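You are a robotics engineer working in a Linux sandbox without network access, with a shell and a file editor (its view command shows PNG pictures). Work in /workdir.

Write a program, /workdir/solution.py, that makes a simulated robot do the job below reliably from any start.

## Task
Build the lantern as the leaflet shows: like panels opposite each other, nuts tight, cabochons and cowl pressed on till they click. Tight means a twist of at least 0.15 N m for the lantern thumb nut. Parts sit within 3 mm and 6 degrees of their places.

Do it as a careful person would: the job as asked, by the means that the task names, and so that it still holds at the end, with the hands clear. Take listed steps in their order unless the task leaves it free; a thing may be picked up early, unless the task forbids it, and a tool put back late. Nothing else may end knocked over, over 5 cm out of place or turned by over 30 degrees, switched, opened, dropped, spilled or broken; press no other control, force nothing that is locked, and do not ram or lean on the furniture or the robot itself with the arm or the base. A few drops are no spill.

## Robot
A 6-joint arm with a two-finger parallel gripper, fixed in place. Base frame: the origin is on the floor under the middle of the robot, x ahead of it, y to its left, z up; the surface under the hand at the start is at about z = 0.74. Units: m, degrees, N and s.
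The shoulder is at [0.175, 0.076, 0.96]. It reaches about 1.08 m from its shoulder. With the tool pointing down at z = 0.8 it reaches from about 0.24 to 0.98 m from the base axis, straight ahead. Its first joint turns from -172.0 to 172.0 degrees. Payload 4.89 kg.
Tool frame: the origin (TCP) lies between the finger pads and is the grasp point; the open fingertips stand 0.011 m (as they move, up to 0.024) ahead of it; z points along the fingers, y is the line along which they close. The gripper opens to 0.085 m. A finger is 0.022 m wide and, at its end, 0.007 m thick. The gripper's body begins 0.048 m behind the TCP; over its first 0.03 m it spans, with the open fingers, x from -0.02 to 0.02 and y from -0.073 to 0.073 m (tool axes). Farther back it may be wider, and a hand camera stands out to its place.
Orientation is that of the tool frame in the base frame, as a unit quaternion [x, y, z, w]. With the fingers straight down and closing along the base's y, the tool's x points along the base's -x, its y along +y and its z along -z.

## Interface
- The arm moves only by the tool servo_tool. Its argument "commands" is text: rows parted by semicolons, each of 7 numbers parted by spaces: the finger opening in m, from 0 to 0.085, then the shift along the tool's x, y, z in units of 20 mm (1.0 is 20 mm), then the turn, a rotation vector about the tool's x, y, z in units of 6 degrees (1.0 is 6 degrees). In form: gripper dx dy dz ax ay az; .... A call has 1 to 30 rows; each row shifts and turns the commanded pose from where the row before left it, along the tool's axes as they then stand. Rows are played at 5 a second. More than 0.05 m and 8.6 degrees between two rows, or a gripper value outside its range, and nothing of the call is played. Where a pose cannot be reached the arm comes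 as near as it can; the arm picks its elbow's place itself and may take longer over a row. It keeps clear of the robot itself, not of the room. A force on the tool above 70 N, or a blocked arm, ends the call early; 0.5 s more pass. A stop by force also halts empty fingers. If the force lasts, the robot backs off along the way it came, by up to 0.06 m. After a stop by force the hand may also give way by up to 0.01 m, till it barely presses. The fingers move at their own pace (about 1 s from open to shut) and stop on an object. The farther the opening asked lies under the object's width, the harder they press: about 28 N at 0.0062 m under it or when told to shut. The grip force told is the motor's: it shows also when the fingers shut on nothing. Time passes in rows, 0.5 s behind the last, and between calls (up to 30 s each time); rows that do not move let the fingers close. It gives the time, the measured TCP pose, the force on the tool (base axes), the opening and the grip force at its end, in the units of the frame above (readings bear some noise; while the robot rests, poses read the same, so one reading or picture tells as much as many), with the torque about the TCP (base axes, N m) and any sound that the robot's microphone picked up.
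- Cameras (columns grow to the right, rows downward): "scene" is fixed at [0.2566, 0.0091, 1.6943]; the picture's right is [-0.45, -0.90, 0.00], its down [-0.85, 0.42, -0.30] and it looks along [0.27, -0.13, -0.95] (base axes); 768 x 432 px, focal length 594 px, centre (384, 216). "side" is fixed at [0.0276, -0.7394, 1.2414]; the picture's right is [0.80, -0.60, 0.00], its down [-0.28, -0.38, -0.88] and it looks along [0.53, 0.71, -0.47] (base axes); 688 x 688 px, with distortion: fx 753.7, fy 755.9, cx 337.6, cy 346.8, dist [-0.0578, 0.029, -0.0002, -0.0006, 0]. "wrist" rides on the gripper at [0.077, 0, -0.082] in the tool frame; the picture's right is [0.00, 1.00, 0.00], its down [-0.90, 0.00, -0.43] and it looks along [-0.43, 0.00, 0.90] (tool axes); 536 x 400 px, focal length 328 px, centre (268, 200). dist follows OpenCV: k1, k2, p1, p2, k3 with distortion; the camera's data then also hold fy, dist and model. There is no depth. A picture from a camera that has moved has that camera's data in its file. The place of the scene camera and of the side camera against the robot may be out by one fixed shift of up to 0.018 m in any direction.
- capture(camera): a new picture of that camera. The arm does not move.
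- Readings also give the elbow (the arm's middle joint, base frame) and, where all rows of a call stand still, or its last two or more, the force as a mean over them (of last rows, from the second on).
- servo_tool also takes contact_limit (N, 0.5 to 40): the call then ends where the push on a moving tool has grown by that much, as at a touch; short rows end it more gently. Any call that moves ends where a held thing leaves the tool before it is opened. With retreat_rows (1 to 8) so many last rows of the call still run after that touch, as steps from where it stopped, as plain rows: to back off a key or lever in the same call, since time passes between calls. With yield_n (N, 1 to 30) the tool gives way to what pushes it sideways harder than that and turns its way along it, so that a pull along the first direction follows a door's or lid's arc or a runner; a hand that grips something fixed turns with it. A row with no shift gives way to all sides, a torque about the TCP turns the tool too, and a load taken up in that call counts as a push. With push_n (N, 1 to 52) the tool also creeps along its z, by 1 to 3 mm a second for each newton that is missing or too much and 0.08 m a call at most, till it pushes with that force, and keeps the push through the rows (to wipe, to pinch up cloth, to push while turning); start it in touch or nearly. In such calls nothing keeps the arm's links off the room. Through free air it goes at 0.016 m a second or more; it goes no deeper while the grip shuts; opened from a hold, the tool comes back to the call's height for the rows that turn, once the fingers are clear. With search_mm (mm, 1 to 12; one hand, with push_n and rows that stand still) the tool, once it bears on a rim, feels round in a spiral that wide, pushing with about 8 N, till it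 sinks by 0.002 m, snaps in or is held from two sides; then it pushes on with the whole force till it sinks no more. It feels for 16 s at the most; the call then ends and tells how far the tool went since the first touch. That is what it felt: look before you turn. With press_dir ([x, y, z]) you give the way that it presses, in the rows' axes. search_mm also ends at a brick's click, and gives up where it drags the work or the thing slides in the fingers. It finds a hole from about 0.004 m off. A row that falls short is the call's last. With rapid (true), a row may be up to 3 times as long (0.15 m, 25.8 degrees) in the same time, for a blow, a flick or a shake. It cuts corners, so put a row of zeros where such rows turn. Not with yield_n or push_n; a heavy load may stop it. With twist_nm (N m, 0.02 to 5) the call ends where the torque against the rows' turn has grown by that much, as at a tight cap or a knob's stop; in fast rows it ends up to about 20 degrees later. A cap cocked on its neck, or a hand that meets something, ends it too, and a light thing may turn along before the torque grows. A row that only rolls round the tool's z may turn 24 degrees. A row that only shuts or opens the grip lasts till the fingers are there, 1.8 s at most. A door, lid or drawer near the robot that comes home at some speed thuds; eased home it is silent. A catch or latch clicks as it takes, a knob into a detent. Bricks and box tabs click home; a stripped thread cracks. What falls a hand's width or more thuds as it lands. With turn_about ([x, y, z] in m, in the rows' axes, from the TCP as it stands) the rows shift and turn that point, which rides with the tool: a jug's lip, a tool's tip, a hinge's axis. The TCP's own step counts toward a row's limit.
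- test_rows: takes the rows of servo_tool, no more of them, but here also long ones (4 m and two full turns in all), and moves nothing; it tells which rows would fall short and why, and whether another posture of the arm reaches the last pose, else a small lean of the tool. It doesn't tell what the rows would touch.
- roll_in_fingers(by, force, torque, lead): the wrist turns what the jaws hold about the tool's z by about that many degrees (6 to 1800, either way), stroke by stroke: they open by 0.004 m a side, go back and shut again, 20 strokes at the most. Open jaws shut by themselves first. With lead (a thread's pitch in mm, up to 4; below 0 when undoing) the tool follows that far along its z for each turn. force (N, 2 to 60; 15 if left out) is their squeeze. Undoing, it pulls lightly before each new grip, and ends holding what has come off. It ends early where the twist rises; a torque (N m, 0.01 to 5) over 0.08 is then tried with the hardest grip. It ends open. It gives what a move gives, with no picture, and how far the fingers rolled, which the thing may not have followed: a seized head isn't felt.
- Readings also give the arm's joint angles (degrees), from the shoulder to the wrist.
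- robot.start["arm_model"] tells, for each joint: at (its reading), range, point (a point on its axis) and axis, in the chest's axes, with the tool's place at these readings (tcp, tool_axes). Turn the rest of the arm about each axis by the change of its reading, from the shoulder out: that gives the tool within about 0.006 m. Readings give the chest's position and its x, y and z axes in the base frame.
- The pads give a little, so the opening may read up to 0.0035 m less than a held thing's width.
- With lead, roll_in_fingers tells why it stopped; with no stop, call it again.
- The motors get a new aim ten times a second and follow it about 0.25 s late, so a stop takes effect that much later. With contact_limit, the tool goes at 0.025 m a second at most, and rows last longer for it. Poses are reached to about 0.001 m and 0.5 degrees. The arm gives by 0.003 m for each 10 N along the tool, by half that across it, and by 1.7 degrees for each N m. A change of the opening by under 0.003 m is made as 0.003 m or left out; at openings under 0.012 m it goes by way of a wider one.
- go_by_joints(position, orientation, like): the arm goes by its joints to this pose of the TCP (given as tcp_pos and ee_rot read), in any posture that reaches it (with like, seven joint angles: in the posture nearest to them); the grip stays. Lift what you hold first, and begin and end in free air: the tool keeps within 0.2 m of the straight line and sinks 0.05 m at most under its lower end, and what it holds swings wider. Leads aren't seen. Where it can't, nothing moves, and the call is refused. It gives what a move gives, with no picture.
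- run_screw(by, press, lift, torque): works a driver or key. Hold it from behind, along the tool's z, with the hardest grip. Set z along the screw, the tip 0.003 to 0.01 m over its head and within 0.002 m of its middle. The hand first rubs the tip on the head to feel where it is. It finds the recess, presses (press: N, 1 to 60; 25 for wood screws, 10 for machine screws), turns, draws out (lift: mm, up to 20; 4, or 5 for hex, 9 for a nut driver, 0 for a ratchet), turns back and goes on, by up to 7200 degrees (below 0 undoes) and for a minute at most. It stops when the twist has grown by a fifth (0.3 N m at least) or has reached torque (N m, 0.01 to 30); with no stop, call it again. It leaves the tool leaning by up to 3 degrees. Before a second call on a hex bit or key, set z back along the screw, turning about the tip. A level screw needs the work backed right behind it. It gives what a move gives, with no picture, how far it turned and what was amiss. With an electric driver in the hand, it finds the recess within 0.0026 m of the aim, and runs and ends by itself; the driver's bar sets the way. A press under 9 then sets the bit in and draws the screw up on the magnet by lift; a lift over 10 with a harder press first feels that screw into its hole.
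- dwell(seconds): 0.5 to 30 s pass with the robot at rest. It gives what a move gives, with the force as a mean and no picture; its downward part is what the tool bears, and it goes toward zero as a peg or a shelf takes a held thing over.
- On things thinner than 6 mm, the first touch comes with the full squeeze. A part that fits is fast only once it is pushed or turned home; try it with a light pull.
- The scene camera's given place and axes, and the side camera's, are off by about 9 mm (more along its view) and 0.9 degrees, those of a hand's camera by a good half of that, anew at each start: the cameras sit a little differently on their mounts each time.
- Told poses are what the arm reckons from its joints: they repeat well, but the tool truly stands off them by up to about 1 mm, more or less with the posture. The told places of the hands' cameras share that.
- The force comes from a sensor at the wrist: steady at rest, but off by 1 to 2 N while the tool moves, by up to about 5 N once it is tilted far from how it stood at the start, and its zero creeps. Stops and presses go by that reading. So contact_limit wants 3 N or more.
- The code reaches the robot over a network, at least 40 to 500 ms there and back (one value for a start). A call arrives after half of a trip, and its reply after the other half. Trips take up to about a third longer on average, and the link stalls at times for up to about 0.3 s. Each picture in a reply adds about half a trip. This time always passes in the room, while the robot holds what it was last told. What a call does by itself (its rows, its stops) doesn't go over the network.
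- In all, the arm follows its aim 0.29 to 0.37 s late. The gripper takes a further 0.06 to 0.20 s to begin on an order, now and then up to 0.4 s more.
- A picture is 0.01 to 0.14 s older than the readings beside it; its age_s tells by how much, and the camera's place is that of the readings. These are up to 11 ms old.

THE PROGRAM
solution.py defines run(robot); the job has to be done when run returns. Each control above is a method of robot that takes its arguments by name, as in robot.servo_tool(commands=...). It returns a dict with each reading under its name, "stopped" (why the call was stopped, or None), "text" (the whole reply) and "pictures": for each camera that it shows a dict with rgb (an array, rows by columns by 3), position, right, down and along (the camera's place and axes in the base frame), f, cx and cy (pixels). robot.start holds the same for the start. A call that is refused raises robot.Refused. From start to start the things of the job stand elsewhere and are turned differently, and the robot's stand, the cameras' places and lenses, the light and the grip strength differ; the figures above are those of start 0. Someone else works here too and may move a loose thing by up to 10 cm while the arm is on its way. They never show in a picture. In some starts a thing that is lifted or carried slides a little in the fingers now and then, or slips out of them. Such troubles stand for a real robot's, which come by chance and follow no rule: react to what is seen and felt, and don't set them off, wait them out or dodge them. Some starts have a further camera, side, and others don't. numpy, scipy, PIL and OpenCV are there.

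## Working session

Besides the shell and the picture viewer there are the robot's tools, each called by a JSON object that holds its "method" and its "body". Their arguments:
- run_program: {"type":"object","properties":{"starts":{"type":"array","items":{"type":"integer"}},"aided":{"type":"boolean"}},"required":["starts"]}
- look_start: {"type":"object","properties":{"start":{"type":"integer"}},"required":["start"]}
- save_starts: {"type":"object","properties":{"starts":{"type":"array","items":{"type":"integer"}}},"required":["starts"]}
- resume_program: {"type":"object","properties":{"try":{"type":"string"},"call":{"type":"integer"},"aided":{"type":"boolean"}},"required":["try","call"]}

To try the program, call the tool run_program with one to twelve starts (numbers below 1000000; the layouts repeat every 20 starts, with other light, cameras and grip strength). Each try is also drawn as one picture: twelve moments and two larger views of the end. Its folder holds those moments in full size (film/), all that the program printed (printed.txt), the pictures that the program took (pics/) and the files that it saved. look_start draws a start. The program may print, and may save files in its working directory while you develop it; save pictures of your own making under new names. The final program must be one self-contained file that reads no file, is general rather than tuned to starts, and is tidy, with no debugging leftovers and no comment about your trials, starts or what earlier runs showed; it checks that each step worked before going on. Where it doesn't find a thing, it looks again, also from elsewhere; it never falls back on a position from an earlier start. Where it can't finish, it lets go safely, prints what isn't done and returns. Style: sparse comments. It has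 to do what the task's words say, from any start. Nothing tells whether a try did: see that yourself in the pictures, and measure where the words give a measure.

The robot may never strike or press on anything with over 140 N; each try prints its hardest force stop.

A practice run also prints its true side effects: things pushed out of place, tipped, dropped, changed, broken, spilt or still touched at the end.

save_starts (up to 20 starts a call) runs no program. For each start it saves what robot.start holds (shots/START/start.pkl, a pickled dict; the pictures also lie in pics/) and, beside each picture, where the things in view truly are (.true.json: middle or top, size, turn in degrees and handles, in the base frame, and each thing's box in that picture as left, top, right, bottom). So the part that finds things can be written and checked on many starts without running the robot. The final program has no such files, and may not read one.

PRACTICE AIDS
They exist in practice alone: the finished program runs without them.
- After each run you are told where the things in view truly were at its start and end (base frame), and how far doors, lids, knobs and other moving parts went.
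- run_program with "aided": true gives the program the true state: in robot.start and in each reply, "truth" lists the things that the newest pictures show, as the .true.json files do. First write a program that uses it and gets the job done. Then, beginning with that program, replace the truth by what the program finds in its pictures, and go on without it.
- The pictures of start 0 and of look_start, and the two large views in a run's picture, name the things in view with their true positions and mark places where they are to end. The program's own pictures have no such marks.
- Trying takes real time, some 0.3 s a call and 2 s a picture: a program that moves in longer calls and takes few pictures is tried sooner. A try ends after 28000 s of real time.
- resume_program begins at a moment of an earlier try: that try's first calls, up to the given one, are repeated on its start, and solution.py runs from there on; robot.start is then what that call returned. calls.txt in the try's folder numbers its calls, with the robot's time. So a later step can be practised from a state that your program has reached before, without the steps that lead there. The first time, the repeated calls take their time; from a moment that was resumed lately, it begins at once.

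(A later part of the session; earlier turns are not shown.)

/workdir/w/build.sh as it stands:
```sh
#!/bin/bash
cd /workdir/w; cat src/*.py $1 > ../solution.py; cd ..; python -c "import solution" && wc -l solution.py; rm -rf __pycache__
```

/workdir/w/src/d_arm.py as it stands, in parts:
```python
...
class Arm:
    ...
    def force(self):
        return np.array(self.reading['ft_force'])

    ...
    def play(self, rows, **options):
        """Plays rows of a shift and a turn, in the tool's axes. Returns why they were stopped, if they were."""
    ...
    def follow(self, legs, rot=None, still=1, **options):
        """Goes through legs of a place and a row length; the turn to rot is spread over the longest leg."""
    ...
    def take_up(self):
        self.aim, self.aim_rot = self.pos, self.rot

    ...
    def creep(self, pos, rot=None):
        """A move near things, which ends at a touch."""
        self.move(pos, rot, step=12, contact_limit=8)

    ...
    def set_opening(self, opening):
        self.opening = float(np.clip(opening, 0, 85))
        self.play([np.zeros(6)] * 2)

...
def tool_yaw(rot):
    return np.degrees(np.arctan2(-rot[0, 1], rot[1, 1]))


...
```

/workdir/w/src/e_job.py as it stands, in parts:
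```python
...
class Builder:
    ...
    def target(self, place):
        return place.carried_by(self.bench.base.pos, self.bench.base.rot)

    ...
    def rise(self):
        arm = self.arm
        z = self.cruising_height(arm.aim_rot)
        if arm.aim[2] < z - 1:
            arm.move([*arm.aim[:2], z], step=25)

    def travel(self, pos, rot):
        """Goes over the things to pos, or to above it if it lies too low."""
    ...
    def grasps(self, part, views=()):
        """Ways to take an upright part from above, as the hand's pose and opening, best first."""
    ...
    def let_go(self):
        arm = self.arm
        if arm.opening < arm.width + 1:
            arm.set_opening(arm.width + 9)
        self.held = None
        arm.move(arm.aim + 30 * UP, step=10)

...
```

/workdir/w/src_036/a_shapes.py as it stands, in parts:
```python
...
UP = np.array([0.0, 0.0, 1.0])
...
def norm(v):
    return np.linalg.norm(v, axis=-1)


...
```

{"method": "resume_program", "body": {"try": "037_start52", "call": 415, "aided": true}}

```text
start 52: the program ran to its end; ended at 2027 s after 226 calls; force stops 0; side effects: none; picture: runs/044_start52/film.png
truly, at the start (base frame, m): lantern base middle [0.465, -0.107, 0.796], turned -84.0 degrees; grooved post middle [0.528, 0.184, 0.788], turned -96.0 degrees; grooved post middle [0.522, 0.13, 0.788], turned -96.0 degrees; grooved post middle [0.517, 0.076, 0.788], turned -96.0 degrees; grooved post middle [0.511, 0.023, 0.788], turned -96.0 degrees; brass lantern panel middle [0.376, 0.175, 0.785], turned -96.0 degrees; brass lantern panel middle [0.435, 0.054, 0.785], turned -96.0 degrees; copper lantern panel middle [0.365, 0.061, 0.785], turned -96.0 degrees; copper lantern panel middle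 [0.446, 0.168, 0.785], turned -96.0 degrees; candle cup middle [0.492, -0.438, 0.754], turned -90.0 degrees; tea light middle [0.57, -0.438, 0.762], turned -90.0 degrees; lantern roof middle [0.535, -0.287, 0.765], turned 39.0 degrees; lantern thumb nut middle [0.428, -0.264, 0.761], turned -90.0 degrees; resin cabochon middle [0.366, -0.302, 0.762], turned -10.0 degrees; lantern thumb nut middle [0.428, -0.318, 0.761], turned -90.0 degrees; resin cabochon middle [0.362, -0.362, 0.762], turned -90.0 degrees
truly, at the end (base frame, m): lantern base middle [0.466, -0.107, 0.796], turned -85.0 degrees; grooved post middle [0.515, -0.147, 0.794], turned -85.0 degrees; grooved post middle [0.425, -0.155, 0.794], turned -85.0 degrees; grooved post middle [0.417, -0.066, 0.794], turned -85.0 degrees; grooved post middle [0.507, -0.057, 0.794], turned -85.0 degrees; brass lantern panel middle [0.422, -0.11, 0.795], turned -85.0 degrees; brass lantern panel middle [0.511, -0.102, 0.795], turned -84.0 degrees; copper lantern panel middle [0.462, -0.062, 0.795], turned -174.0 degrees; copper lantern panel middle [0.47, -0.151, 0.795], turned -174.0 degrees; candle cup middle [0.466, -0.107, 0.776], turned -85.0 degrees; tea light middle [0.466, -0.106, 0.786], turned -85.0 degrees; lantern roof middle [0.466, -0.107, 0.849], turned 5.0 degrees; lantern thumb nut middle [0.506, -0.058, 0.847], turned -130.0 degrees; resin cabochon middle [0.51, -0.103, 0.848], turned -5.0 degrees; lantern thumb nut middle [0.417, -0.066, 0.847], turned -133.0 degrees; resin cabochon middle [0.462, -0.063, 0.848], turned -174.0 degrees
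0.0, -0.2, -1.1] 23.2 ([-126.0], [-84.0]) None
59.6 0.24 [0.12, 0.07, 0.1] [-0.2, 1.3, -0.6] 22.0 ([-127.0], [-84.0]) None
65.3 0.32 [0.14, 0.15, 0.15] [-0.7, 1.2, -0.7] 22.7 ([-128.0], [-84.0]) None
71.4 0.32 [0.12, 0.15, 0.16] [0.9, 0.3, -0.3] 23.5 ([-129.0], [-84.0]) None
77.5 0.18 [0.1, 0.09, 0.07] [-0.3, 0.9, -0.6] 23.5 ([-129.0], [-84.0]) None
83.8 0.18 [0.04, -0.03, -0.0] [-1.0, 0.8, 0.6] 24.0 ([-129.0], [-84.0]) None
89.7 0.08 [-0.06, -0.04, -0.03] [1.3, -0.3, -0.9] 24.0 ([-129.0], [-84.0]) None
95.9 0.04 [-0.12, -0.07, -0.1] [0.9, 0.2, -1.2] 23.5 ([-129.0], [-84.0]) None
102.0 -0.1 [-0.16, -0.1, -0.09] [1.3, 0.2, -1.1] 22.7 ([-127.0], [-84.0]) None
107.2 0.36 [0.12, 0.16, 0.12] [-0.5, 0.8, 1.3] 22.5 ([-128.0], [-84.0]) None
113.4 0.34 [0.15, 0.15, 0.16] [-1.5, 2.0, 2.2] 23.2 ([-129.0], [-84.0]) None
119.6 0.27 [0.12, 0.12, 0.16] [2.1, -0.4, -0.9] 23.5 ([-130.0], [-84.0]) None
before ([-119.0], [-84.0]) -0.0
0 -0.02 ([-118.0], [-84.0])
5.4 0.24 [-0.05, -0.05, 0.08] [0.6, 1.0, -0.4] 22.0 ([-118.0], [-84.0]) None
11.1 0.4 [0.03, 0.15, 0.23] [1.1, 0.0, -0.5] 22.5 ([-123.0], [-84.0]) None
16.9 0.22 [0.26, 0.33, 0.1] [0.0, -0.1, -0.8] 22.7 ([-127.0], [-84.0]) None
23.1 0.41 [0.09, 0.15, 0.15] [1.0, 0.7, -0.4] 23.2 ([-129.0], [-84.0]) None
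29.1 0.36 [0.11, 0.21, 0.1] [0.8, 1.0, -0.2] 23.5 ([-129.0], [-84.0]) None
35.3 0.21 [-0.03, -0.02, -0.06] [0.4, 0.4, 0.0] 24.0 ([-129.0], [-84.0]) None
41.4 0.12 [-0.04, 0.04, 0.02] [0.4, 0.7, -0.6] 24.0 ([-129.0], [-84.0]) None
47.7 0.07 [-0.13, 0.02, -0.05] [1.0, 0.7, -3.0] 23.5 ([-129.0], [-84.0]) None
53.5 -0.1 [-0.1, -0.07, -0.11] [-0.2, 1.1, -7.3] 23.2 ([-127.0], [-84.0]) None
59.1 0.09 [-0.03, -0.02, 0.06] [-0.2, 0.4, -6.5] 22.0 ([-127.0], [-84.0]) None
65.0 0.44 [0.12, 0.12, 0.15] [0.4, 0.3, -4.2] 22.7 ([-130.0], [-84.0]) None
71.0 0.4 [0.23, 0.21, 0.22] [1.7, 0.0, -7.8] 23.2 ([-131.0], [-84.0]) None
77.2 0.24 [0.04, 0.16, 0.06] [1.5, 0.5, -8.7] 23.5 ([-132.0], [-84.0]) None
83.1 0.21 [0.01, 0.09, 0.01] [-0.7, 1.0, -5.1] 24.0 ([-132.0], [-84.0]) None
89.1 0.14 [0.09, -0.08, -0.05] [0.0, 0.9, -5.8] 24.0 ([-132.0], [-84.0]) None
95.5 0.05 [-0.11, -0.1, -0.11] [-0.8, 0.7, -5.9] 23.5 ([-131.0], [-84.0]) None
101.6 0.02 [-0.16, -0.01, -0.05] [-1.1, 0.6, -6.2] 22.7 ([-130.0], [-84.0]) None
107.2 0.2 [0.06, 0.07, 0.09] [-0.3, 1.3, -6.2] 22.0 ([-130.0], [-84.0]) None
113.1 0.46 [0.2, 0.18, 0.16] [-2.4, 4.7, -3.1] 22.7 ([-132.0], [-85.0]) None
119.0 0.35 [0.25, 0.23, 0.2] [1.0, 0.4, -9.0] 23.2 ([-133.0], [-85.0]) None
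```

```bash
cd /workdir/w; export OMP_NUM_THREADS=1 OPENBLAS_NUM_THREADS=1; head -14 ../runs/044_start52/printed.txt; cat > e9.py <<'EOF'
def nut_turn(t):
    r = robot.capture(camera='wrist')
    tr = r.get('truth') or []
    out = []
    for x in tr:
        if 'nut' in str(x.get('name', '')):
            p = np.array(x['centre']) * 1000
            if norm(p[:2] - t.pos[:2]) < 8: out.append(x['yaw'])
    return out, [x['yaw'] for x in tr if 'base' in x['name']]
for place in [s for s in b.fitted if s.kind == 'nut'][::2]:
    t = B.target(place)
    fitted = b.fitted; b.fitted = [s for s in fitted if s is not place]
    pos, rot, opening = B.grasps(t)[0]; b.fitted = fitted
    arm.opening = opening
    B.travel(pos, rot); arm.creep(pos + 20 * UP, rot); arm.follow([(pos, 2.5)], contact_limit=6)
    print('before', nut_turn(t), tool_yaw(rot))
    for T in (0.1, 0.15, 0.15, 0.22, 0.22, 0.3, 0.3, 0.4, 0.5, 0.8):
        t0 = arm.reading['t']
        arm.reading = r = robot.roll_in_fingers(by=180, force=15, torque=T, lead=1.0)
        arm.take_up(); arm.opening = arm.width
        print(T, r.get('fingers rolled'), (r['stopped'] or '')[:70], nut_turn(t), r.get('heard'), round(r['t'] - t0), (arm.pos - pos).round(1), round(tool_yaw(arm.rot)))
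    print(r['text'])
    B.let_go()
    B.rise()
B.rise()
EOF
python mkx.py 037_start52 20 e9.py && ./build.sh x_res.py
```

```text
before ([-113.0], [-84.0]) -0.0
0 -0.055 ([-113.0], [-84.0])
5.5 0.3 [0.16, 0.12, 0.04] [1.4, 0.4, -0.5] 22.5 ([-117.0], [-84.0]) None
11.5 0.26 [0.14, 0.2, 0.2] [-0.2, 0.5, -0.3] 22.5 ([-122.0], [-84.0]) None
17.2 0.36 [0.22, 0.2, 0.23] [-0.6, -0.1, 0.2] 22.7 ([-127.0], [-84.0]) None
23.3 0.26 [0.2, 0.18, 0.24] [-0.3, -0.5, 0.7] 23.2 ([-128.0], [-84.0]) None
29.7 0.28 [0.03, 0.1, 0.04] [0.7, 0.4, -0.6] 23.5 ([-129.0], [-84.0]) None
35.6 0.12 [0.1, -0.04, 0.1] [0.1, -0.3, -0.7] 24.0 ([-129.0], [-84.0]) None
41.6 0.04 [0.03, -0.12, -0.07] [-0.5, -0.7, -0.2] 24.0 ([-129.0], [-84.0]) None
47.8 0.02 [0.01, -0.18, -0.12] [0.9, 0.6, -0.2] 23.5 ([-128.0], [-84.0]) None
54.0 -0.2 [-0.14, -0.16, -0.21] [0.0, -0.2, -1.1] 23.2 ([-126.0], [-84.0]) None
59.6 0.24 [0.12, 0.07, 0.1] [-0.2, 1.3, -0.6] 22.0 ([-127.0], [-84.0]) None
65.3 0.32 [0.14, 0.15, 0.15] [-0.7, 1.2, -0.7] 22.7 ([-128.0], [-84.0]) None
71.4 0.32 [0.12, 0.15, 0.16] [0.9, 0.3, -0.3] 23.5 ([-129.0], [-84.0]) None
2018 solution.py
```

{"method": "resume_program", "body": {"try": "037_start52", "call": 415, "aided": true}}

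```text
start 52: the program ran to its end; ended at 1772 s after 54 calls; force stops 0; side effects: none; picture: runs/045_start52/film.png
truly, at the start (base frame, m): lantern base middle [0.465, -0.107, 0.796], turned -84.0 degrees; grooved post middle [0.528, 0.184, 0.788], turned -96.0 degrees; grooved post middle [0.522, 0.13, 0.788], turned -96.0 degrees; grooved post middle [0.517, 0.076, 0.788], turned -96.0 degrees; grooved post middle [0.511, 0.023, 0.788], turned -96.0 degrees; brass lantern panel middle [0.376, 0.175, 0.785], turned -96.0 degrees; brass lantern panel middle [0.435, 0.054, 0.785], turned -96.0 degrees; copper lantern panel middle [0.365, 0.061, 0.785], turned -96.0 degrees; copper lantern panel middle [0.446, 0.168, 0.785], turned -96.0 degrees; candle cup middle [0.492, -0.438, 0.754], turned -90.0 degrees; tea light middle [0.57, -0.438, 0.762], turned -90.0 degrees; lantern roof middle [0.535, -0.287, 0.765], turned 39.0 degrees; lantern thumb nut middle [0.428, -0.264, 0.761], turned -90.0 degrees; resin cabochon middle [0.366, -0.302, 0.762], turned -10.0 degrees; lantern thumb nut middle [0.428, -0.318, 0.761], turned -90.0 degrees; resin cabochon middle [0.362, -0.362, 0.762], turned -90.0 degrees
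truly, at the end (base frame, m): lantern base middle [0.465, -0.107, 0.796], turned -84.0 degrees; grooved post middle [0.515, -0.146, 0.794], turned -84.0 degrees; grooved post middle [0.425, -0.156, 0.794], turned -84.0 degrees; grooved post middle [0.416, -0.067, 0.794], turned -84.0 degrees; grooved post middle [0.505, -0.057, 0.794], turned -84.0 degrees; brass lantern panel middle [0.421, -0.111, 0.795], turned -84.0 degrees; brass lantern panel middle [0.51, -0.102, 0.795], turned -84.0 degrees; copper lantern panel middle [0.461, -0.062, 0.795], turned -173.0 degrees; copper lantern panel middle [0.471, -0.151, 0.795], turned -174.0 degrees; candle cup middle [0.465, -0.107, 0.776], turned -84.0 degrees; tea light middle [0.465, -0.106, 0.786], turned -84.0 degrees; lantern roof middle [0.466, -0.107, 0.849], turned 6.0 degrees; lantern thumb nut middle [0.505, -0.057, 0.847], turned -128.0 degrees; resin cabochon middle [0.509, -0.102, 0.848], turned -4.0 degrees; lantern thumb nut middle [0.415, -0.067, 0.847], turned -129.0 degrees; resin cabochon middle [0.461, -0.063, 0.848], turned -174.0 degrees
que asked for ([-115.0], [-84.0]) None 12 [-0.1 -0.2  1. ] -1
0.22 1.0 the twist at the wrist rose to the torque asked for ([-118.0], [-84.0]) None 12 [ 0.1 -0.2  1.2] -4
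0.22 1.0 the twist at the wrist rose to the torque asked for ([-120.0], [-84.0]) None 13 [ 0.2 -0.3  1.3] -6
0.3 1.0 the twist at the wrist rose to the torque asked for ([-124.0], [-84.0]) None 12 [ 0.3 -0.3  1.4] -10
0.3 1.0 the twist at the wrist rose to the torque asked for ([-125.0], [-84.0]) None 12 [ 0.5 -0.4  1.5] -13
0.4 180.0  ([-127.0], [-84.0]) None 27 [ 0.1 -0.3  1.9] -15
0.5 180.0  ([-128.0], [-84.0]) None 18 [ 0.1 -0.3  1.7] -15
0.8 180.0  ([-128.0], [-84.0]) None 26 [ 0.  -0.3  1.7] -15
t: 1595.1
tcp_pos: [0.5048, -0.0571, 0.8681]
ee_rot: [0.128, 0.992, 0.001, 0.002]
ft_force: [0.8, 0.5, -0.4]
mean force: [0.86, 0.5, -0.59]
ft_torque: [-0.07, 0.13, -0.01]
width: 0.0345
grasp_force: 0.1
joint angles: [-24.8, 6.2, 0.0, 128.0, 134.3, 89.8, -10.1]
elbow: [0.1041, -0.013, 1.383]
chest position: [0.0001, -0.0001, 0.96]
chest axes: [[1.0, 0.0, 0.0], [0.0, 1.0, 0.0], [0.0, 0.0, 1.0]]
fingers rolled: 180.0
strokes: 4
before ([-119.0], [-84.0]) -0.0
0.1 1.0 the twist at the wrist rose to the torque asked for ([-120.0], [-84.0]) None 12 [0.1 0.  0.6] -7
0.15 1.0 the twist at the wrist rose to the torque asked for ([-121.0], [-84.0]) None 12 [0.2 0.  0.7] -8
0.15 1.0 the twist at the wrist rose to the torque asked for ([-121.0], [-84.0]) None 12 [0.2 0.  0.8] -8
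0.22 1.0 the twist at the wrist rose to the torque asked for ([-124.0], [-84.0]) None 12 [0.4 0.  0.9] -11
0.22 1.0 the twist at the wrist rose to the torque asked for ([-125.0], [-84.0]) None 12 [ 0.4 -0.1  1. ] -12
0.3 1.0 the twist at the wrist rose to the torque asked for ([-125.0], [-84.0]) None 12 [ 0.5 -0.1  1. ] -14
0.3 1.0 the twist at the wrist rose to the torque asked for ([-126.0], [-84.0]) None 12 [ 0.6 -0.1  1. ] -15
0.4 180.0  ([-127.0], [-84.0]) None 27 [-0.5  0.1  0.9] -15
0.5 180.0  ([-128.0], [-84.0]) None 19 [0.3 0.1 0.7] -15
0.8 180.0  ([-129.0], [-84.0]) None 26 [-0.   0.2  0.5] -15
t: 1766.6
tcp_pos: [0.4153, -0.0665, 0.8669]
ee_rot: [0.129, 0.992, -0.001, -0.004]
ft_force: [0.5, 1.1, -0.8]
mean force: [0.41, 0.8, -0.79]
ft_torque: [-0.14, 0.09, 0.0]
width: 0.0345
grasp_force: 0.0
joint angles: [-32.1, -5.9, 0.0, 140.1, 133.9, 90.3, -17.3]
elbow: [0.0271, 0.029, 1.3829]
chest position: [0.0001, -0.0001, 0.96]
chest axes: [[1.0, 0.0, 0.0], [0.0, 1.0, 0.0], [0.0, 0.0, 1.0]]
fingers rolled: 180.0
strokes: 4
```

```bash
cd /workdir; cat runs/045_start52/printed.txt | cut -c1-220
```

```text
before ([-113.0], [-84.0]) -0.0
0.1 0.0 the twist at the wrist rose to the torque asked for ([-113.0], [-84.0]) None 13 [-0.3 -0.2  0.7] 0
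0.15 1.0 the twist at the wrist rose to the torque asked for ([-114.0], [-84.0]) None 12 [-0.2 -0.2  0.9] -1
0.15 1.0 the twist at the wrist rose to the torque asked for ([-115.0], [-84.0]) None 12 [-0.1 -0.2  1. ] -1
0.22 1.0 the twist at the wrist rose to the torque asked for ([-118.0], [-84.0]) None 12 [ 0.1 -0.2  1.2] -4
0.22 1.0 the twist at the wrist rose to the torque asked for ([-120.0], [-84.0]) None 13 [ 0.2 -0.3  1.3] -6
0.3 1.0 the twist at the wrist rose to the torque asked for ([-124.0], [-84.0]) None 12 [ 0.3 -0.3  1.4] -10
0.3 1.0 the twist at the wrist rose to the torque asked for ([-125.0], [-84.0]) None 12 [ 0.5 -0.4  1.5] -13
0.4 180.0  ([-127.0], [-84.0]) None 27 [ 0.1 -0.3  1.9] -15
0.5 180.0  ([-128.0], [-84.0]) None 18 [ 0.1 -0.3  1.7] -15
0.8 180.0  ([-128.0], [-84.0]) None 26 [ 0.  -0.3  1.7] -15
t: 1595.1
tcp_pos: [0.5048, -0.0571, 0.8681]
ee_rot: [0.128, 0.992, 0.001, 0.002]
ft_force: [0.8, 0.5, -0.4]
mean force: [0.86, 0.5, -0.59]
ft_torque: [-0.07, 0.13, -0.01]
width: 0.0345
grasp_force: 0.1
joint angles: [-24.8, 6.2, 0.0, 128.0, 134.3, 89.8, -10.1]
elbow: [0.1041, -0.013, 1.383]
chest position: [0.0001, -0.0001, 0.96]
chest axes: [[1.0, 0.0, 0.0], [0.0, 1.0, 0.0], [0.0, 0.0, 1.0]]
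fingers rolled: 180.0
strokes: 4
before ([-119.0], [-84.0]) -0.0
0.1 1.0 the twist at the wrist rose to the torque asked for ([-120.0], [-84.0]) None 12 [0.1 0.  0.6] -7
0.15 1.0 the twist at the wrist rose to the torque asked for ([-121.0], [-84.0]) None 12 [0.2 0.  0.7] -8
0.15 1.0 the twist at the wrist rose to the torque asked for ([-121.0], [-84.0]) None 12 [0.2 0.  0.8] -8
0.22 1.0 the twist at the wrist rose to the torque asked for ([-124.0], [-84.0]) None 12 [0.4 0.  0.9] -11
0.22 1.0 the twist at the wrist rose to the torque asked for ([-125.0], [-84.0]) None 12 [ 0.4 -0.1  1. ] -12
0.3 1.0 the twist at the wrist rose to the torque asked for ([-125.0], [-84.0]) None 12 [ 0.5 -0.1  1. ] -14
0.3 1.0 the twist at the wrist rose to the torque asked for ([-126.0], [-84.0]) None 12 [ 0.6 -0.1  1. ] -15
0.4 180.0  ([-127.0], [-84.0]) None 27 [-0.5  0.1  0.9] -15
0.5 180.0  ([-128.0], [-84.0]) None 19 [0.3 0.1 0.7] -15
0.8 180.0  ([-129.0], [-84.0]) None 26 [-0.   0.2  0.5] -15
t: 1766.6
tcp_pos: [0.4153, -0.0665, 0.8669]
ee_rot: [0.129, 0.992, -0.001, -0.004]
ft_force: [0.5, 1.1, -0.8]
mean force: [0.41, 0.8, -0.79]
ft_torque: [-0.14, 0.09, 0.0]
width: 0.0345
grasp_force: 0.0
joint angles: [-32.1, -5.9, 0.0, 140.1, 133.9, 90.3, -17.3]
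elbow: [0.0271, 0.029, 1.3829]
chest position: [0.0001, -0.0001, 0.96]
chest axes: [[1.0, 0.0, 0.0], [0.0, 1.0, 0.0], [0.0, 0.0, 1.0]]
fingers rolled: 180.0
strokes: 4
```

```bash
cd /workdir/runs; for d in 037_* 03[0-6]_*; do [ -f $d/log.txt ] && echo -n "$(echo $d | cut -d_ -f2):$(grep '  held' $d/log.txt | awk '{print $NF}' | sort -n | tail -1) "; done; echo; grep -h "rolled" 03[0-7]_*/log.txt | grep -v None | awk '{print $3,$4,$5,$6,$7,$8,$9,$10,$11,$12}' | sort | uniq -c
```

```text
start50:29.4 start51:26.1 start52:35.5 start53:34.2 start54:36.7 start55:33.4 start56:34.4 start57:45.0 start58:23.5 start59:41.3 start60:28.0 start7:25.5 start28: start28:27.1 start28:27.5 start0:28.2 start1:31.8 start2:24.0 start3:42.1 start4:28.4 start5:24.1 start6:34.3 start7:24.5 start0:28.2 start1:32.3 start4:28.2 start5:24.2 start6:34.2 start7:24.5 start5: start5:18.5 
     48 the twist at the wrist rose to the torque asked
```

```bash
cd /workdir/w; export OMP_NUM_THREADS=1 OPENBLAS_NUM_THREADS=1; tail -2 ../runs/037_start58/calls.txt; tail -2 ../runs/037_start57/calls.txt; sed -i 's/for T in (.*):/for T in (0.3, 0.3, 0.22, 0.15, 0.15, 0.3, 0.8):/; s/by=180/by=90/; s/    print(r\[.text.\])//; s/\[::2\]:/:/; s/\[:70\]/[:9]/' e9.py; python mkx.py 037_start58 20 e9.py && ./build.sh x_res.py
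```

```text
449 1493.6 s servo_tool
450 1495.6 s servo_tool
431 1483.2 s servo_tool
432 1485.2 s servo_tool
2018 solution.py
```

{"method": "resume_program", "body": {"try": "037_start58", "call": 450, "aided": true}}

```text
start 58: the program ran to its end; ended at 1917 s after 84 calls; force stops 0; side effects: none; picture: runs/046_start58/film.png
truly, at the start (base frame, m): lantern base middle [0.531, -0.166, 0.796], turned 53.0 degrees; grooved post middle [0.593, 0.144, 0.788], turned -88.0 degrees; grooved post middle [0.595, 0.09, 0.788], turned -88.0 degrees; grooved post middle [0.596, 0.036, 0.788], turned -88.0 degrees; grooved post middle [0.597, -0.018, 0.788], turned -88.0 degrees; brass lantern panel middle [0.444, 0.116, 0.785], turned -88.0 degrees; brass lantern panel middle [0.517, 0.004, 0.785], turned -88.0 degrees; copper lantern panel middle [0.447, 0.002, 0.785], turned -88.0 degrees; copper lantern panel middle [0.514, 0.118, 0.785], turned -88.0 degrees; candle cup middle [0.536, -0.48, 0.754], turned -93.0 degrees; tea light middle [0.614, -0.484, 0.762], turned -93.0 degrees; lantern roof middle [0.588, -0.356, 0.765], turned -93.0 degrees; lantern thumb nut middle [0.481, -0.303, 0.761], turned -93.0 degrees; resin cabochon middle [0.42, -0.359, 0.762], turned -4.0 degrees; lantern thumb nut middle [0.478, -0.356, 0.761], turned -93.0 degrees; resin cabochon middle [0.445, -0.398, 0.762], turned 51.0 degrees
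truly, at the end (base frame, m): lantern base middle [0.53, -0.165, 0.796], turned 53.0 degrees; grooved post middle [0.594, -0.157, 0.794], turned -127.0 degrees; grooved post middle [0.539, -0.229, 0.794], turned -127.0 degrees; grooved post middle [0.468, -0.174, 0.794], turned -129.0 degrees; grooved post middle [0.522, -0.102, 0.794], turned -127.0 degrees; brass lantern panel middle [0.504, -0.201, 0.795], turned -37.0 degrees; brass lantern panel middle [0.558, -0.13, 0.795], turned -38.0 degrees; copper lantern panel middle [0.495, -0.138, 0.795], turned -127.0 degrees; copper lantern panel middle [0.566, -0.192, 0.795], turned -127.0 degrees; candle cup middle [0.531, -0.165, 0.776], turned -101.0 degrees; tea light middle [0.53, -0.166, 0.786], turned -101.0 degrees; lantern roof middle [0.531, -0.165, 0.849], turned -37.0 degrees; lantern thumb nut middle [0.522, -0.102, 0.847], turned -98.0 degrees; resin cabochon middle [0.558, -0.13, 0.848], turned 80.0 degrees; lantern thumb nut middle [0.539, -0.228, 0.847], turned -176.0 degrees; resin cabochon middle [0.496, -0.138, 0.848], turned 44.0 degrees
before ([-91.0], [53.0]) -29.999999999999996
0.3 90.0  ([-96.0], [53.0]) None 9 [-1.  -0.2  0.3] -120
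0.3 60.0 the twist ([-97.0], [53.0]) None 22 [-0.4  0.7  0.4] -122
0.22 0.0 the twist ([-97.0], [53.0]) None 12 [-0.3  0.8  0.4] -121
0.15 0.0 the twist ([-97.0], [53.0]) None 12 [-0.3  0.9  0.5] -121
0.15 0.0 the twist ([-97.0], [53.0]) None 12 [-0.3  0.9  0.5] -120
0.3 0.0 the twist ([-97.0], [53.0]) None 12 [-0.1  1.1  0.6] -122
0.8 90.0  ([-98.0], [53.0]) None 15 [-0.3  0.6  0.7] -152
before ([-141.0], [53.0]) -29.999999999999996
0.3 90.0  ([-142.0], [53.0]) None 9 [-1.  -0.5 -0.1] -120
0.3 0.0 the twist ([-143.0], [53.0]) None 12 [-1.2 -0.8 -0.4] -122
0.22 0.0 the twist ([-144.0], [53.0]) None 12 [-1.5 -0.9 -0.9] -122
0.15 0.0 the twist ([-144.0], [53.0]) None 12 [-1.6 -1.1 -1.2] -121
0.15 0.0 the twist ([-144.0], [53.0]) None 12 [-1.6 -1.2 -1.4] -121
0.3 0.0 the twist ([-144.0], [53.0]) None 12 [-1.7 -1.  -1.3] -123
0.8 90.0  ([-176.0], [53.0]) None 15 [-0.5  0.4 -1.8] -153
before ([], [53.0]) -29.999999999999996
0.3 49.0 the twist ([], [53.0]) None 16 [ 0.8 -1.5 -1.4] -57
0.3 0.0 the twist ([], [53.0]) None 12 [ 0.8 -1.5 -1.5] -59
0.22 0.0 the twist ([], [53.0]) None 13 [ 0.9 -1.8 -1.5] -59
0.15 90.0  ([], [53.0]) None 10 [-2.4 -0.7 -1.8] -149
0.15 19.0 the twist ([], [53.0]) None 14 [-2.1 -0.1 -1.9] -170
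0.3 8.0 the twist ([], [53.0]) None 19 [-1.4 -0.2 -1.7] -129
0.8 90.0  ([], [53.0]) None 15 [-0.5  0.5 -1.4] -159
before ([], [53.0]) -29.999999999999996
0.3 56.0 the twist ([], [53.0]) None 16 [-0.4 -0.1 -1.5] -62
0.3 0.0 the twist ([], [53.0]) None 12 [-0.5  0.  -1.5] -63
0.22 0.0 the twist ([], [53.0]) None 13 [-0.5  0.  -1.5] -63
0.15 0.0 the twist ([], [53.0]) None 12 [-0.5  0.  -1.5] -63
0.15 0.0 the twist ([], [53.0]) None 12 [-0.5  0.1 -1.5] -63
0.3 0.0 the twist ([], [53.0]) None 12 [-0.6  0.2 -1.4] -64
0.8 90.0  ([], [53.0]) None 8 [-0.5  0.4 -1.7] -154
```

```bash
cd /workdir/w; export OMP_NUM_THREADS=1 OPENBLAS_NUM_THREADS=1; cat ../runs/046_start58/printed.txt | cut -c1-200; python mkx.py 037_start57 20 e9.py && ./build.sh x_res.py
```

```text
before ([-91.0], [53.0]) -29.999999999999996
0.3 90.0  ([-96.0], [53.0]) None 9 [-1.  -0.2  0.3] -120
0.3 60.0 the twist ([-97.0], [53.0]) None 22 [-0.4  0.7  0.4] -122
0.22 0.0 the twist ([-97.0], [53.0]) None 12 [-0.3  0.8  0.4] -121
0.15 0.0 the twist ([-97.0], [53.0]) None 12 [-0.3  0.9  0.5] -121
0.15 0.0 the twist ([-97.0], [53.0]) None 12 [-0.3  0.9  0.5] -120
0.3 0.0 the twist ([-97.0], [53.0]) None 12 [-0.1  1.1  0.6] -122
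0.8 90.0  ([-98.0], [53.0]) None 15 [-0.3  0.6  0.7] -152
before ([-141.0], [53.0]) -29.999999999999996
0.3 90.0  ([-142.0], [53.0]) None 9 [-1.  -0.5 -0.1] -120
0.3 0.0 the twist ([-143.0], [53.0]) None 12 [-1.2 -0.8 -0.4] -122
0.22 0.0 the twist ([-144.0], [53.0]) None 12 [-1.5 -0.9 -0.9] -122
0.15 0.0 the twist ([-144.0], [53.0]) None 12 [-1.6 -1.1 -1.2] -121
0.15 0.0 the twist ([-144.0], [53.0]) None 12 [-1.6 -1.2 -1.4] -121
0.3 0.0 the twist ([-144.0], [53.0]) None 12 [-1.7 -1.  -1.3] -123
0.8 90.0  ([-176.0], [53.0]) None 15 [-0.5  0.4 -1.8] -153
before ([], [53.0]) -29.999999999999996
0.3 49.0 the twist ([], [53.0]) None 16 [ 0.8 -1.5 -1.4] -57
0.3 0.0 the twist ([], [53.0]) None 12 [ 0.8 -1.5 -1.5] -59
0.22 0.0 the twist ([], [53.0]) None 13 [ 0.9 -1.8 -1.5] -59
0.15 90.0  ([], [53.0]) None 10 [-2.4 -0.7 -1.8] -149
0.15 19.0 the twist ([], [53.0]) None 14 [-2.1 -0.1 -1.9] -170
0.3 8.0 the twist ([], [53.0]) None 19 [-1.4 -0.2 -1.7] -129
0.8 90.0  ([], [53.0]) None 15 [-0.5  0.5 -1.4] -159
before ([], [53.0]) -29.999999999999996
0.3 56.0 the twist ([], [53.0]) None 16 [-0.4 -0.1 -1.5] -62
0.3 0.0 the twist ([], [53.0]) None 12 [-0.5  0.  -1.5] -63
0.22 0.0 the twist ([], [53.0]) None 13 [-0.5  0.  -1.5] -63
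0.15 0.0 the twist ([], [53.0]) None 12 [-0.5  0.  -1.5] -63
0.15 0.0 the twist ([], [53.0]) None 12 [-0.5  0.1 -1.5] -63
0.3 0.0 the twist ([], [53.0]) None 12 [-0.6  0.2 -1.4] -64
0.8 90.0  ([], [53.0]) None 8 [-0.5  0.4 -1.7] -154
2018 solution.py
```

{"method": "resume_program", "body": {"try": "037_start57", "call": 432, "aided": true}}

```text
start 57: the program ran to its end; ended at 1891 s after 84 calls; force stops 0; side effects: none; picture: runs/047_start57/film.png
truly, at the start (base frame, m): lantern base middle [0.62, -0.154, 0.796], turned 175.0 degrees; grooved post middle [0.645, 0.188, 0.788], turned -90.0 degrees; grooved post middle [0.645, 0.134, 0.788], turned -90.0 degrees; grooved post middle [0.645, 0.08, 0.788], turned -90.0 degrees; grooved post middle [0.646, 0.026, 0.788], turned -90.0 degrees; brass lantern panel middle [0.495, 0.164, 0.785], turned -90.0 degrees; brass lantern panel middle [0.566, 0.05, 0.785], turned -90.0 degrees; copper lantern panel middle [0.496, 0.05, 0.785], turned -90.0 degrees; copper lantern panel middle [0.565, 0.164, 0.785], turned -90.0 degrees; candle cup middle [0.592, -0.438, 0.754], turned -90.0 degrees; tea light middle [0.67, -0.438, 0.762], turned -90.0 degrees; lantern roof middle [0.638, -0.312, 0.765], turned -90.0 degrees; lantern thumb nut middle [0.544, -0.259, 0.761], turned -90.0 degrees; resin cabochon middle [0.462, -0.315, 0.762], turned -90.0 degrees; lantern thumb nut middle [0.528, -0.318, 0.761], turned -90.0 degrees; resin cabochon middle [0.462, -0.362, 0.762], turned -90.0 degrees
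truly, at the end (base frame, m): lantern base middle [0.62, -0.154, 0.796], turned 175.0 degrees; grooved post middle [0.669, -0.113, 0.794], turned -94.0 degrees; grooved post middle [0.662, -0.202, 0.794], turned -95.0 degrees; grooved post middle [0.572, -0.195, 0.794], turned -95.0 degrees; grooved post middle [0.579, -0.105, 0.794], turned -93.0 degrees; brass lantern panel middle [0.616, -0.199, 0.795], turned -5.0 degrees; brass lantern panel middle [0.624, -0.109, 0.795], turned -5.0 degrees; copper lantern panel middle [0.576, -0.15, 0.795], turned -95.0 degrees; copper lantern panel middle [0.666, -0.158, 0.795], turned -95.0 degrees; candle cup middle [0.62, -0.154, 0.776], turned -94.0 degrees; tea light middle [0.621, -0.154, 0.786], turned -95.0 degrees; lantern roof middle [0.621, -0.154, 0.849], turned -94.0 degrees; lantern thumb nut middle [0.579, -0.105, 0.847], turned -141.0 degrees; resin cabochon middle [0.624, -0.11, 0.848], turned -5.0 degrees; lantern thumb nut middle [0.572, -0.195, 0.847], turned -143.0 degrees; resin cabochon middle [0.577, -0.151, 0.848], turned -95.0 degrees
before ([-114.0], [175.0]) -0.0
0.3 8.0 the twist ([-124.0], [175.0]) None 13 [ 0.2 -0.5  0.1] -11
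0.3 0.0 the twist ([-128.0], [175.0]) None 13 [ 0.2 -0.6  0.2] -15
0.22 0.0 the twist ([-131.0], [175.0]) None 13 [ 0.1 -0.6  0.2] -17
0.15 0.0 the twist ([-133.0], [175.0]) None 13 [ 0.1 -0.6  0.2] -19
0.15 0.0 the twist ([-134.0], [175.0]) None 12 [ 0.1 -0.7  0.3] -20
0.3 1.0 the twist ([-138.0], [175.0]) None 13 [ 0.1 -0.7  0.3] -25
0.8 90.0  ([-141.0], [175.0]) None 9 [-0.9 -1.1  0.2] -115
before ([], [175.0]) -0.0
0.3 8.0 the twist ([], [175.0]) None 13 [-0.1  0.4  1.1] -11
0.3 0.0 the twist ([], [175.0]) None 13 [0.  0.3 1.3] -16
0.22 0.0 the twist ([], [175.0]) None 13 [0.1 0.2 1.4] -19
0.15 0.0 the twist ([], [175.0]) None 13 [0.2 0.1 1.5] -21
0.15 0.0 the twist ([], [175.0]) None 13 [0.3 0.1 1.6] -23
0.3 0.0 the twist ([], [175.0]) None 12 [ 0.5 -0.   1.6] -25
0.8 90.0  ([], [175.0]) None 9 [-0.4  0.3  1.3] -115
before ([-117.0], [175.0]) -0.0
0.3 8.0 the twist ([-125.0], [175.0]) None 13 [ 0.7 -0.3  0.1] -12
0.3 0.0 the twist ([-131.0], [175.0]) None 12 [ 0.8 -0.4  0.3] -18
0.22 0.0 the twist ([-134.0], [175.0]) None 13 [ 1.  -0.6  0.3] -20
0.15 0.0 the twist ([-136.0], [175.0]) None 13 [ 1.1 -0.7  0.5] -21
0.15 0.0 the twist ([-137.0], [175.0]) None 13 [ 1.2 -0.8  0.6] -24
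0.3 0.0 the twist ([-140.0], [175.0]) None 13 [ 1.2 -0.9  0.7] -28
0.8 90.0  ([-143.0], [175.0]) None 9 [-0.7 -1.3  0.5] -118
before ([], [175.0]) -0.0
0.3 8.0 the twist ([], [175.0]) None 13 [0.3 0.2 0.7] -12
0.3 0.0 the twist ([], [175.0]) None 13 [0.3 0.2 0.8] -16
0.22 0.0 the twist ([], [175.0]) None 13 [0.3 0.1 0.9] -18
0.15 0.0 the twist ([], [175.0]) None 13 [0.3 0.2 0.8] -19
0.15 0.0 the twist ([], [175.0]) None 13 [0.2 0.2 0.9] -21
0.3 0.0 the twist ([], [175.0]) None 13 [0.2 0.1 0.9] -25
0.8 90.0  ([], [175.0]) None 9 [-0.6  0.2  0.6] -116
```

```bash
cd /workdir/w; cat ../runs/047_start57/printed.txt | cut -c1-200
```

```text
before ([-114.0], [175.0]) -0.0
0.3 8.0 the twist ([-124.0], [175.0]) None 13 [ 0.2 -0.5  0.1] -11
0.3 0.0 the twist ([-128.0], [175.0]) None 13 [ 0.2 -0.6  0.2] -15
0.22 0.0 the twist ([-131.0], [175.0]) None 13 [ 0.1 -0.6  0.2] -17
0.15 0.0 the twist ([-133.0], [175.0]) None 13 [ 0.1 -0.6  0.2] -19
0.15 0.0 the twist ([-134.0], [175.0]) None 12 [ 0.1 -0.7  0.3] -20
0.3 1.0 the twist ([-138.0], [175.0]) None 13 [ 0.1 -0.7  0.3] -25
0.8 90.0  ([-141.0], [175.0]) None 9 [-0.9 -1.1  0.2] -115
before ([], [175.0]) -0.0
0.3 8.0 the twist ([], [175.0]) None 13 [-0.1  0.4  1.1] -11
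0.3 0.0 the twist ([], [175.0]) None 13 [0.  0.3 1.3] -16
0.22 0.0 the twist ([], [175.0]) None 13 [0.1 0.2 1.4] -19
0.15 0.0 the twist ([], [175.0]) None 13 [0.2 0.1 1.5] -21
0.15 0.0 the twist ([], [175.0]) None 13 [0.3 0.1 1.6] -23
0.3 0.0 the twist ([], [175.0]) None 12 [ 0.5 -0.   1.6] -25
0.8 90.0  ([], [175.0]) None 9 [-0.4  0.3  1.3] -115
before ([-117.0], [175.0]) -0.0
0.3 8.0 the twist ([-125.0], [175.0]) None 13 [ 0.7 -0.3  0.1] -12
0.3 0.0 the twist ([-131.0], [175.0]) None 12 [ 0.8 -0.4  0.3] -18
0.22 0.0 the twist ([-134.0], [175.0]) None 13 [ 1.  -0.6  0.3] -20
0.15 0.0 the twist ([-136.0], [175.0]) None 13 [ 1.1 -0.7  0.5] -21
0.15 0.0 the twist ([-137.0], [175.0]) None 13 [ 1.2 -0.8  0.6] -24
0.3 0.0 the twist ([-140.0], [175.0]) None 13 [ 1.2 -0.9  0.7] -28
0.8 90.0  ([-143.0], [175.0]) None 9 [-0.7 -1.3  0.5] -118
before ([], [175.0]) -0.0
0.3 8.0 the twist ([], [175.0]) None 13 [0.3 0.2 0.7] -12
0.3 0.0 the twist ([], [175.0]) None 13 [0.3 0.2 0.8] -16
0.22 0.0 the twist ([], [175.0]) None 13 [0.3 0.1 0.9] -18
0.15 0.0 the twist ([], [175.0]) None 13 [0.3 0.2 0.8] -19
0.15 0.0 the twist ([], [175.0]) None 13 [0.2 0.2 0.9] -21
0.3 0.0 the twist ([], [175.0]) None 13 [0.2 0.1 0.9] -25
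0.8 90.0  ([], [175.0]) None 9 [-0.6  0.2  0.6] -116
```

```bash
cd /workdir/runs; for d in 037_start58 037_start57 037_start51 037_start7; do echo $d; sed -n '/== nut/,/== cabochon/p' $d/log.txt | grep -E "rolled|lowered|SETBACK|SLID|pushed" | cut -c1-120 | sed 's/the twist at the wrist rose to the torque asked for/TWIST/'; done
```

```text
037_start58
SETBACK the thumb nut is not where it was 490.4 [ 480.9 -301.8  801.1] 36.4
  lowered 12.7 [-0.06  0.3 ] [ 0.6 -0.5  0.2] stopped in row 8: the force on the tool changed by
  pushed 8 {'search_mm': 3} [-2.26  1.1  -6.4 ] [ 0.5 -0.7  0.8]  stopped in row 8: it sank and bears again, or is held 
  lowered 6.3 [0. 0.] [ 0.  -0.3  1.2] stopped in row 4: the force on the tool changed by
  rolled 1040.0 None [ 521.8 -102.6  870.6] [-177.59   -0.12] 610.7
  rolled 900.0 None [ 521.8 -102.6  868.9] [-177.59   -0.  ] 673.5
  rolled 239.0 TWIST [ 521.6 -102.5  868.7] [-22.37  -0.2 ] 708.9
  lowered 13.1 [-0.15  0.26] [ 0.  -0.9  0.4] stopped in row 7: the force on the tool changed by
  pushed 8 {'search_mm': 3} [-2.25  0.66 -6.7 ] [ 0.5 -1.3  0.6]  stopped in row 8: it sank and bears again, or is held 
  lowered 6.4 [0. 0.] [ 0.2 -0.9  0.4] stopped in row 4: the force on the tool changed by
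  rolled 1050.0 None [ 538.4 -228.3  871.1] [173.12  -0.66] 809.7
  rolled 900.0 None [ 539.7 -228.6  868. ] [173.01  -0.67] 873.0
  rolled 247.0 TWIST [ 539.5 -228.6  867.3] [-30.13  -0.1 ] 909.0
  lowered 5.5 [-0.44  0.11] [-0.9 -1.2 -0.3] stopped in row 12: the force on the tool changed b
  rolled 1050.0 None [ 467.6 -174.   868.6] [173.46  -0.32] 1003.8
  rolled 910.0 None [ 467.6 -173.9  865.8] [163.56  -0.16] 1066.7
  rolled 217.0 TWIST [ 467.5 -173.9  864.5] [31.33  0.42] 1111.0
  lowered 12.8 [ 0.61 -0.37] [ 0.3 -1.8  0.2] stopped in row 8: the force on the tool changed by
  pushed 8 {'search_mm': 3} [-1.59  0.43 -8.1 ] [ 0.4 -2.1  0.4]  stopped in row 8: it sank and bears again, or is held 
  lowered 4.7 [-0.1  0. ] [-0.6 -1.2  4.8] 
  rolled 1040.0 None [ 593.5 -156.9  869.1] [-176.91   -0.56] 1213.3
  rolled 900.0 None [ 593.9 -157.   867.2] [-176.79    0.25] 1274.5
  rolled 212.0 TWIST [ 593.4 -156.9  866.9] [-55.54   0.62] 1308.4
037_start57
  lowered 6.0 [-0.25  0.59] [-1.2  2.9  1.1] stopped in row 11: the force on the tool changed b
  rolled 1120.0 None [ 578.8 -104.8  871. ] [-179.89    0.11] 607.8
  rolled 900.0 None [ 578.9 -105.   869.7] [-179.89    0.23] 670.2
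  rolled 128.0 TWIST [ 579.2 -104.9  869.4] [-113.92   -0.44] 695.6
  lowered 6.4 [-0.45 -0.15] [ 0.1 -0.3  0.1] stopped in row 13: the force on the tool changed b
  rolled 1080.0 None [ 661.2 -202.3  871.4] [175.64   0.25] 796.0
  rolled 900.0 None [ 661.7 -202.5  870.1] [175.3   -0.25] 857.7
  rolled 202.0 TWIST [ 661.3 -202.7  869.9] [-51.95   0.46] 892.3
  lowered 6.3 [-0.36  0.06] [0.  0.3 1. ] stopped in row 11: the force on the tool changed b
  rolled 1080.0 None [ 571.6 -195.1  870. ] [174.84   0.32] 988.9
  rolled 900.0 None [ 571.6 -194.9  868.6] [174.96   0.09] 1051.7
  rolled 208.0 TWIST [ 571.5 -194.8  868.4] [-48.67  -0.17] 1086.6
  lowered 13.5 [ 0.39 -0.19] [0.5 0.3 0.9] stopped in row 8: the force on the tool changed by
  pushed 8 {'search_mm': 3} [-0.91  0.71 -6.6 ] [ 0.5 -0.2  1.2]  stopped in row 8: it sank and bears again, or is held 
  lowered 6.9 [0. 0.] [0.5 0.3 0.9] stopped in row 4: the force on the tool changed by
  rolled 1070.0 None [ 669.4 -112.3  871.3] [-174.61   -0.6 ] 1191.1
  rolled 900.0 None [ 668.7 -112.5  870.5] [-174.84   -0.48] 1255.8
  rolled 215.0 TWIST [ 669.1 -112.4  870.5] [-49.03  -0.22] 1291.0
037_start51
  lowered 6.6 [-0.22 -0.41] [ 0.5 -0.5  0.6] stopped in row 11: the force on the tool changed b
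  rolled 1060.0 None [509.9 -70.9 870.6] [-177.59   -0.1 ] 609.6
  rolled 900.0 None [509.2 -71.  869.1] [-177.13    0.59] 672.2
  rolled 238.0 TWIST [509.4 -70.7 868.8] [-31.44   0.19] 708.5
  lowered 6.8 [-0.05 -1.15] [-1.3 -3.3  0.3] stopped in row 11: the force on the tool changed b
  rolled 1070.0 None [ 566.8 -184.9  870.5] [171.63  -0.55] 806.8
  rolled 900.0 None [ 566.3 -185.3  869.4] [171.97  -1.08] 869.3
  rolled 200.0 TWIST [ 566.4 -185.5  869. ] [-49.69   1.03] 903.8
SETBACK stopped in row 5: the held thing left the tool; the commanded pose is now the measured one 925.0 [ 428.6 -379.1 
  lowered 6.2 [-0.65  0.01] [-0.3 -1.1  0.8] stopped in row 10: the force on the tool changed b
  rolled 1020.0 None [ 480.  -155.5  870.6] [176.68  -0.92] 1034.2
  rolled 910.0 None [ 480.6 -155.7  868.6] [167.02  -1.22] 1096.4
  rolled 264.0 TWIST [ 480.6 -155.6  868.7] [-51.08   1.23] 1132.3
  lowered 7.0 [-1.03 -0.06] [-0.1 -1.3  0. ] stopped in row 13: the force on the tool changed b
  rolled 1060.0 None [ 594.5 -100.4  870.7] [-178.05    0.36] 1228.8
  rolled 900.0 None [ 594.8 -100.   868.8] [-177.59    0.45] 1291.5
  rolled 200.0 TWIST [ 594.8 -100.1  868.7] [-41.94  -0.39] 1326.0
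037_start7
  lowered 6.8 [-0.13  0.28] [ 0.7  0.2 -0.1] stopped in row 11: the force on the tool changed b
  rolled 1080.0 None [ 707.8 -157.5  870. ] [-174.96   -0.09] 597.4
  rolled 900.0 None [ 708.  -157.4  869. ] [-174.96    0.24] 661.2
  rolled 200.0 TWIST [ 708.1 -157.4  869. ] [-45.9    0.13] 696.1
  lowered 6.5 [-0.26  0.05] [0.4 0.6 0.2] stopped in row 11: the force on the tool changed b
  rolled 1090.0 None [ 625.3 -253.6  871.3] [174.61  -0.44] 793.8
  rolled 900.0 None [ 625.4 -254.   869.4] [174.72  -0.83] 857.3
  rolled 181.0 TWIST [ 625.8 -254.1  869.3] [-44.56   0.79] 892.9
  lowered 6.8 [-0.17 -0.01] [0.4 1.  0.2] stopped in row 10: the force on the tool changed b
  rolled 1080.0 None [ 618.4 -164.3  871. ] [-176.1   -0.8] 988.9
  rolled 900.0 None [ 618.5 -164.6  868.8] [-176.     -1.34] 1052.4
  rolled 238.0 TWIST [ 619.  -164.2  868.5] [-3.9   0.94] 1089.1
  lowered 6.6 [-0.19 -0.21] [ 0.5 -0.1  0.2] stopped in row 11: the force on the tool changed b
  rolled 1090.0 None [ 715.1 -246.9  870.3] [175.3   -0.67] 1184.0
  rolled 900.0 None [ 715.6 -247.2  868.6] [175.53  -0.81] 1245.7
  rolled 181.0 TWIST [ 715.3 -247.1  868.2] [-13.33   0.8 ] 1279.2
```

```bash
cd /workdir/w; export OMP_NUM_THREADS=1 OPENBLAS_NUM_THREADS=1; cat > e10.py <<'EOF'
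def tq(n=1):
    return np.mean([robot.dwell(seconds=3)['ft_torque'][2] for _ in range(n)])
def nut_turn(t):
    r = robot.capture(camera='wrist')
    tr = r.get('truth') or []
    out = []
    for x in tr:
        if 'nut' in str(x.get('name', '')):
            p = np.array(x['centre']) * 1000
            if norm(p[:2] - t.pos[:2]) < 8: out.append(x['yaw'])
    return out
for place in [s for s in b.fitted if s.kind == 'nut'][1:2]:
    t = B.target(place)
    fitted = b.fitted; b.fitted = [s for s in fitted if s is not place]
    pos, rot, opening = B.grasps(t)[0]; b.fitted = fitted
    pos = pos + 1.5 * UP
    arm.opening = opening
    B.travel(pos, rot); arm.creep(pos + 20 * UP, rot); arm.follow([(pos, 2.5)], contact_limit=6)
    print('before', nut_turn(t), tool_yaw(rot), pos)
    zero = tq(2)
    arm.set_opening(0); arm.play([np.zeros(6)] * 3)
    y0 = tool_yaw(arm.rot)
    print(0, round(tq() - zero, 3), nut_turn(t), arm.width)
    for k in range(1, 23):
        arm.play([np.r_[0, 0, 0, 0, 0, 2.0]] * 3 + [np.zeros(6), np.zeros(6)])
        one = arm.reading['ft_torque'][2] - zero
        T = [round(float(tq() - zero), 2) for _ in range(2)]
        print(round(float(y0 - tool_yaw(arm.rot)), 1), round(one, 2), T, arm.force.round(1).tolist(), round(arm.width, 1), nut_turn(t), arm.reading.get('heard'))
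    arm.take_up()
    B.let_go()
    B.rise()
B.rise()
EOF
python mkx.py 037_start58 20 e10.py && ./build.sh x_res.py
```

```text
2025 solution.py
```

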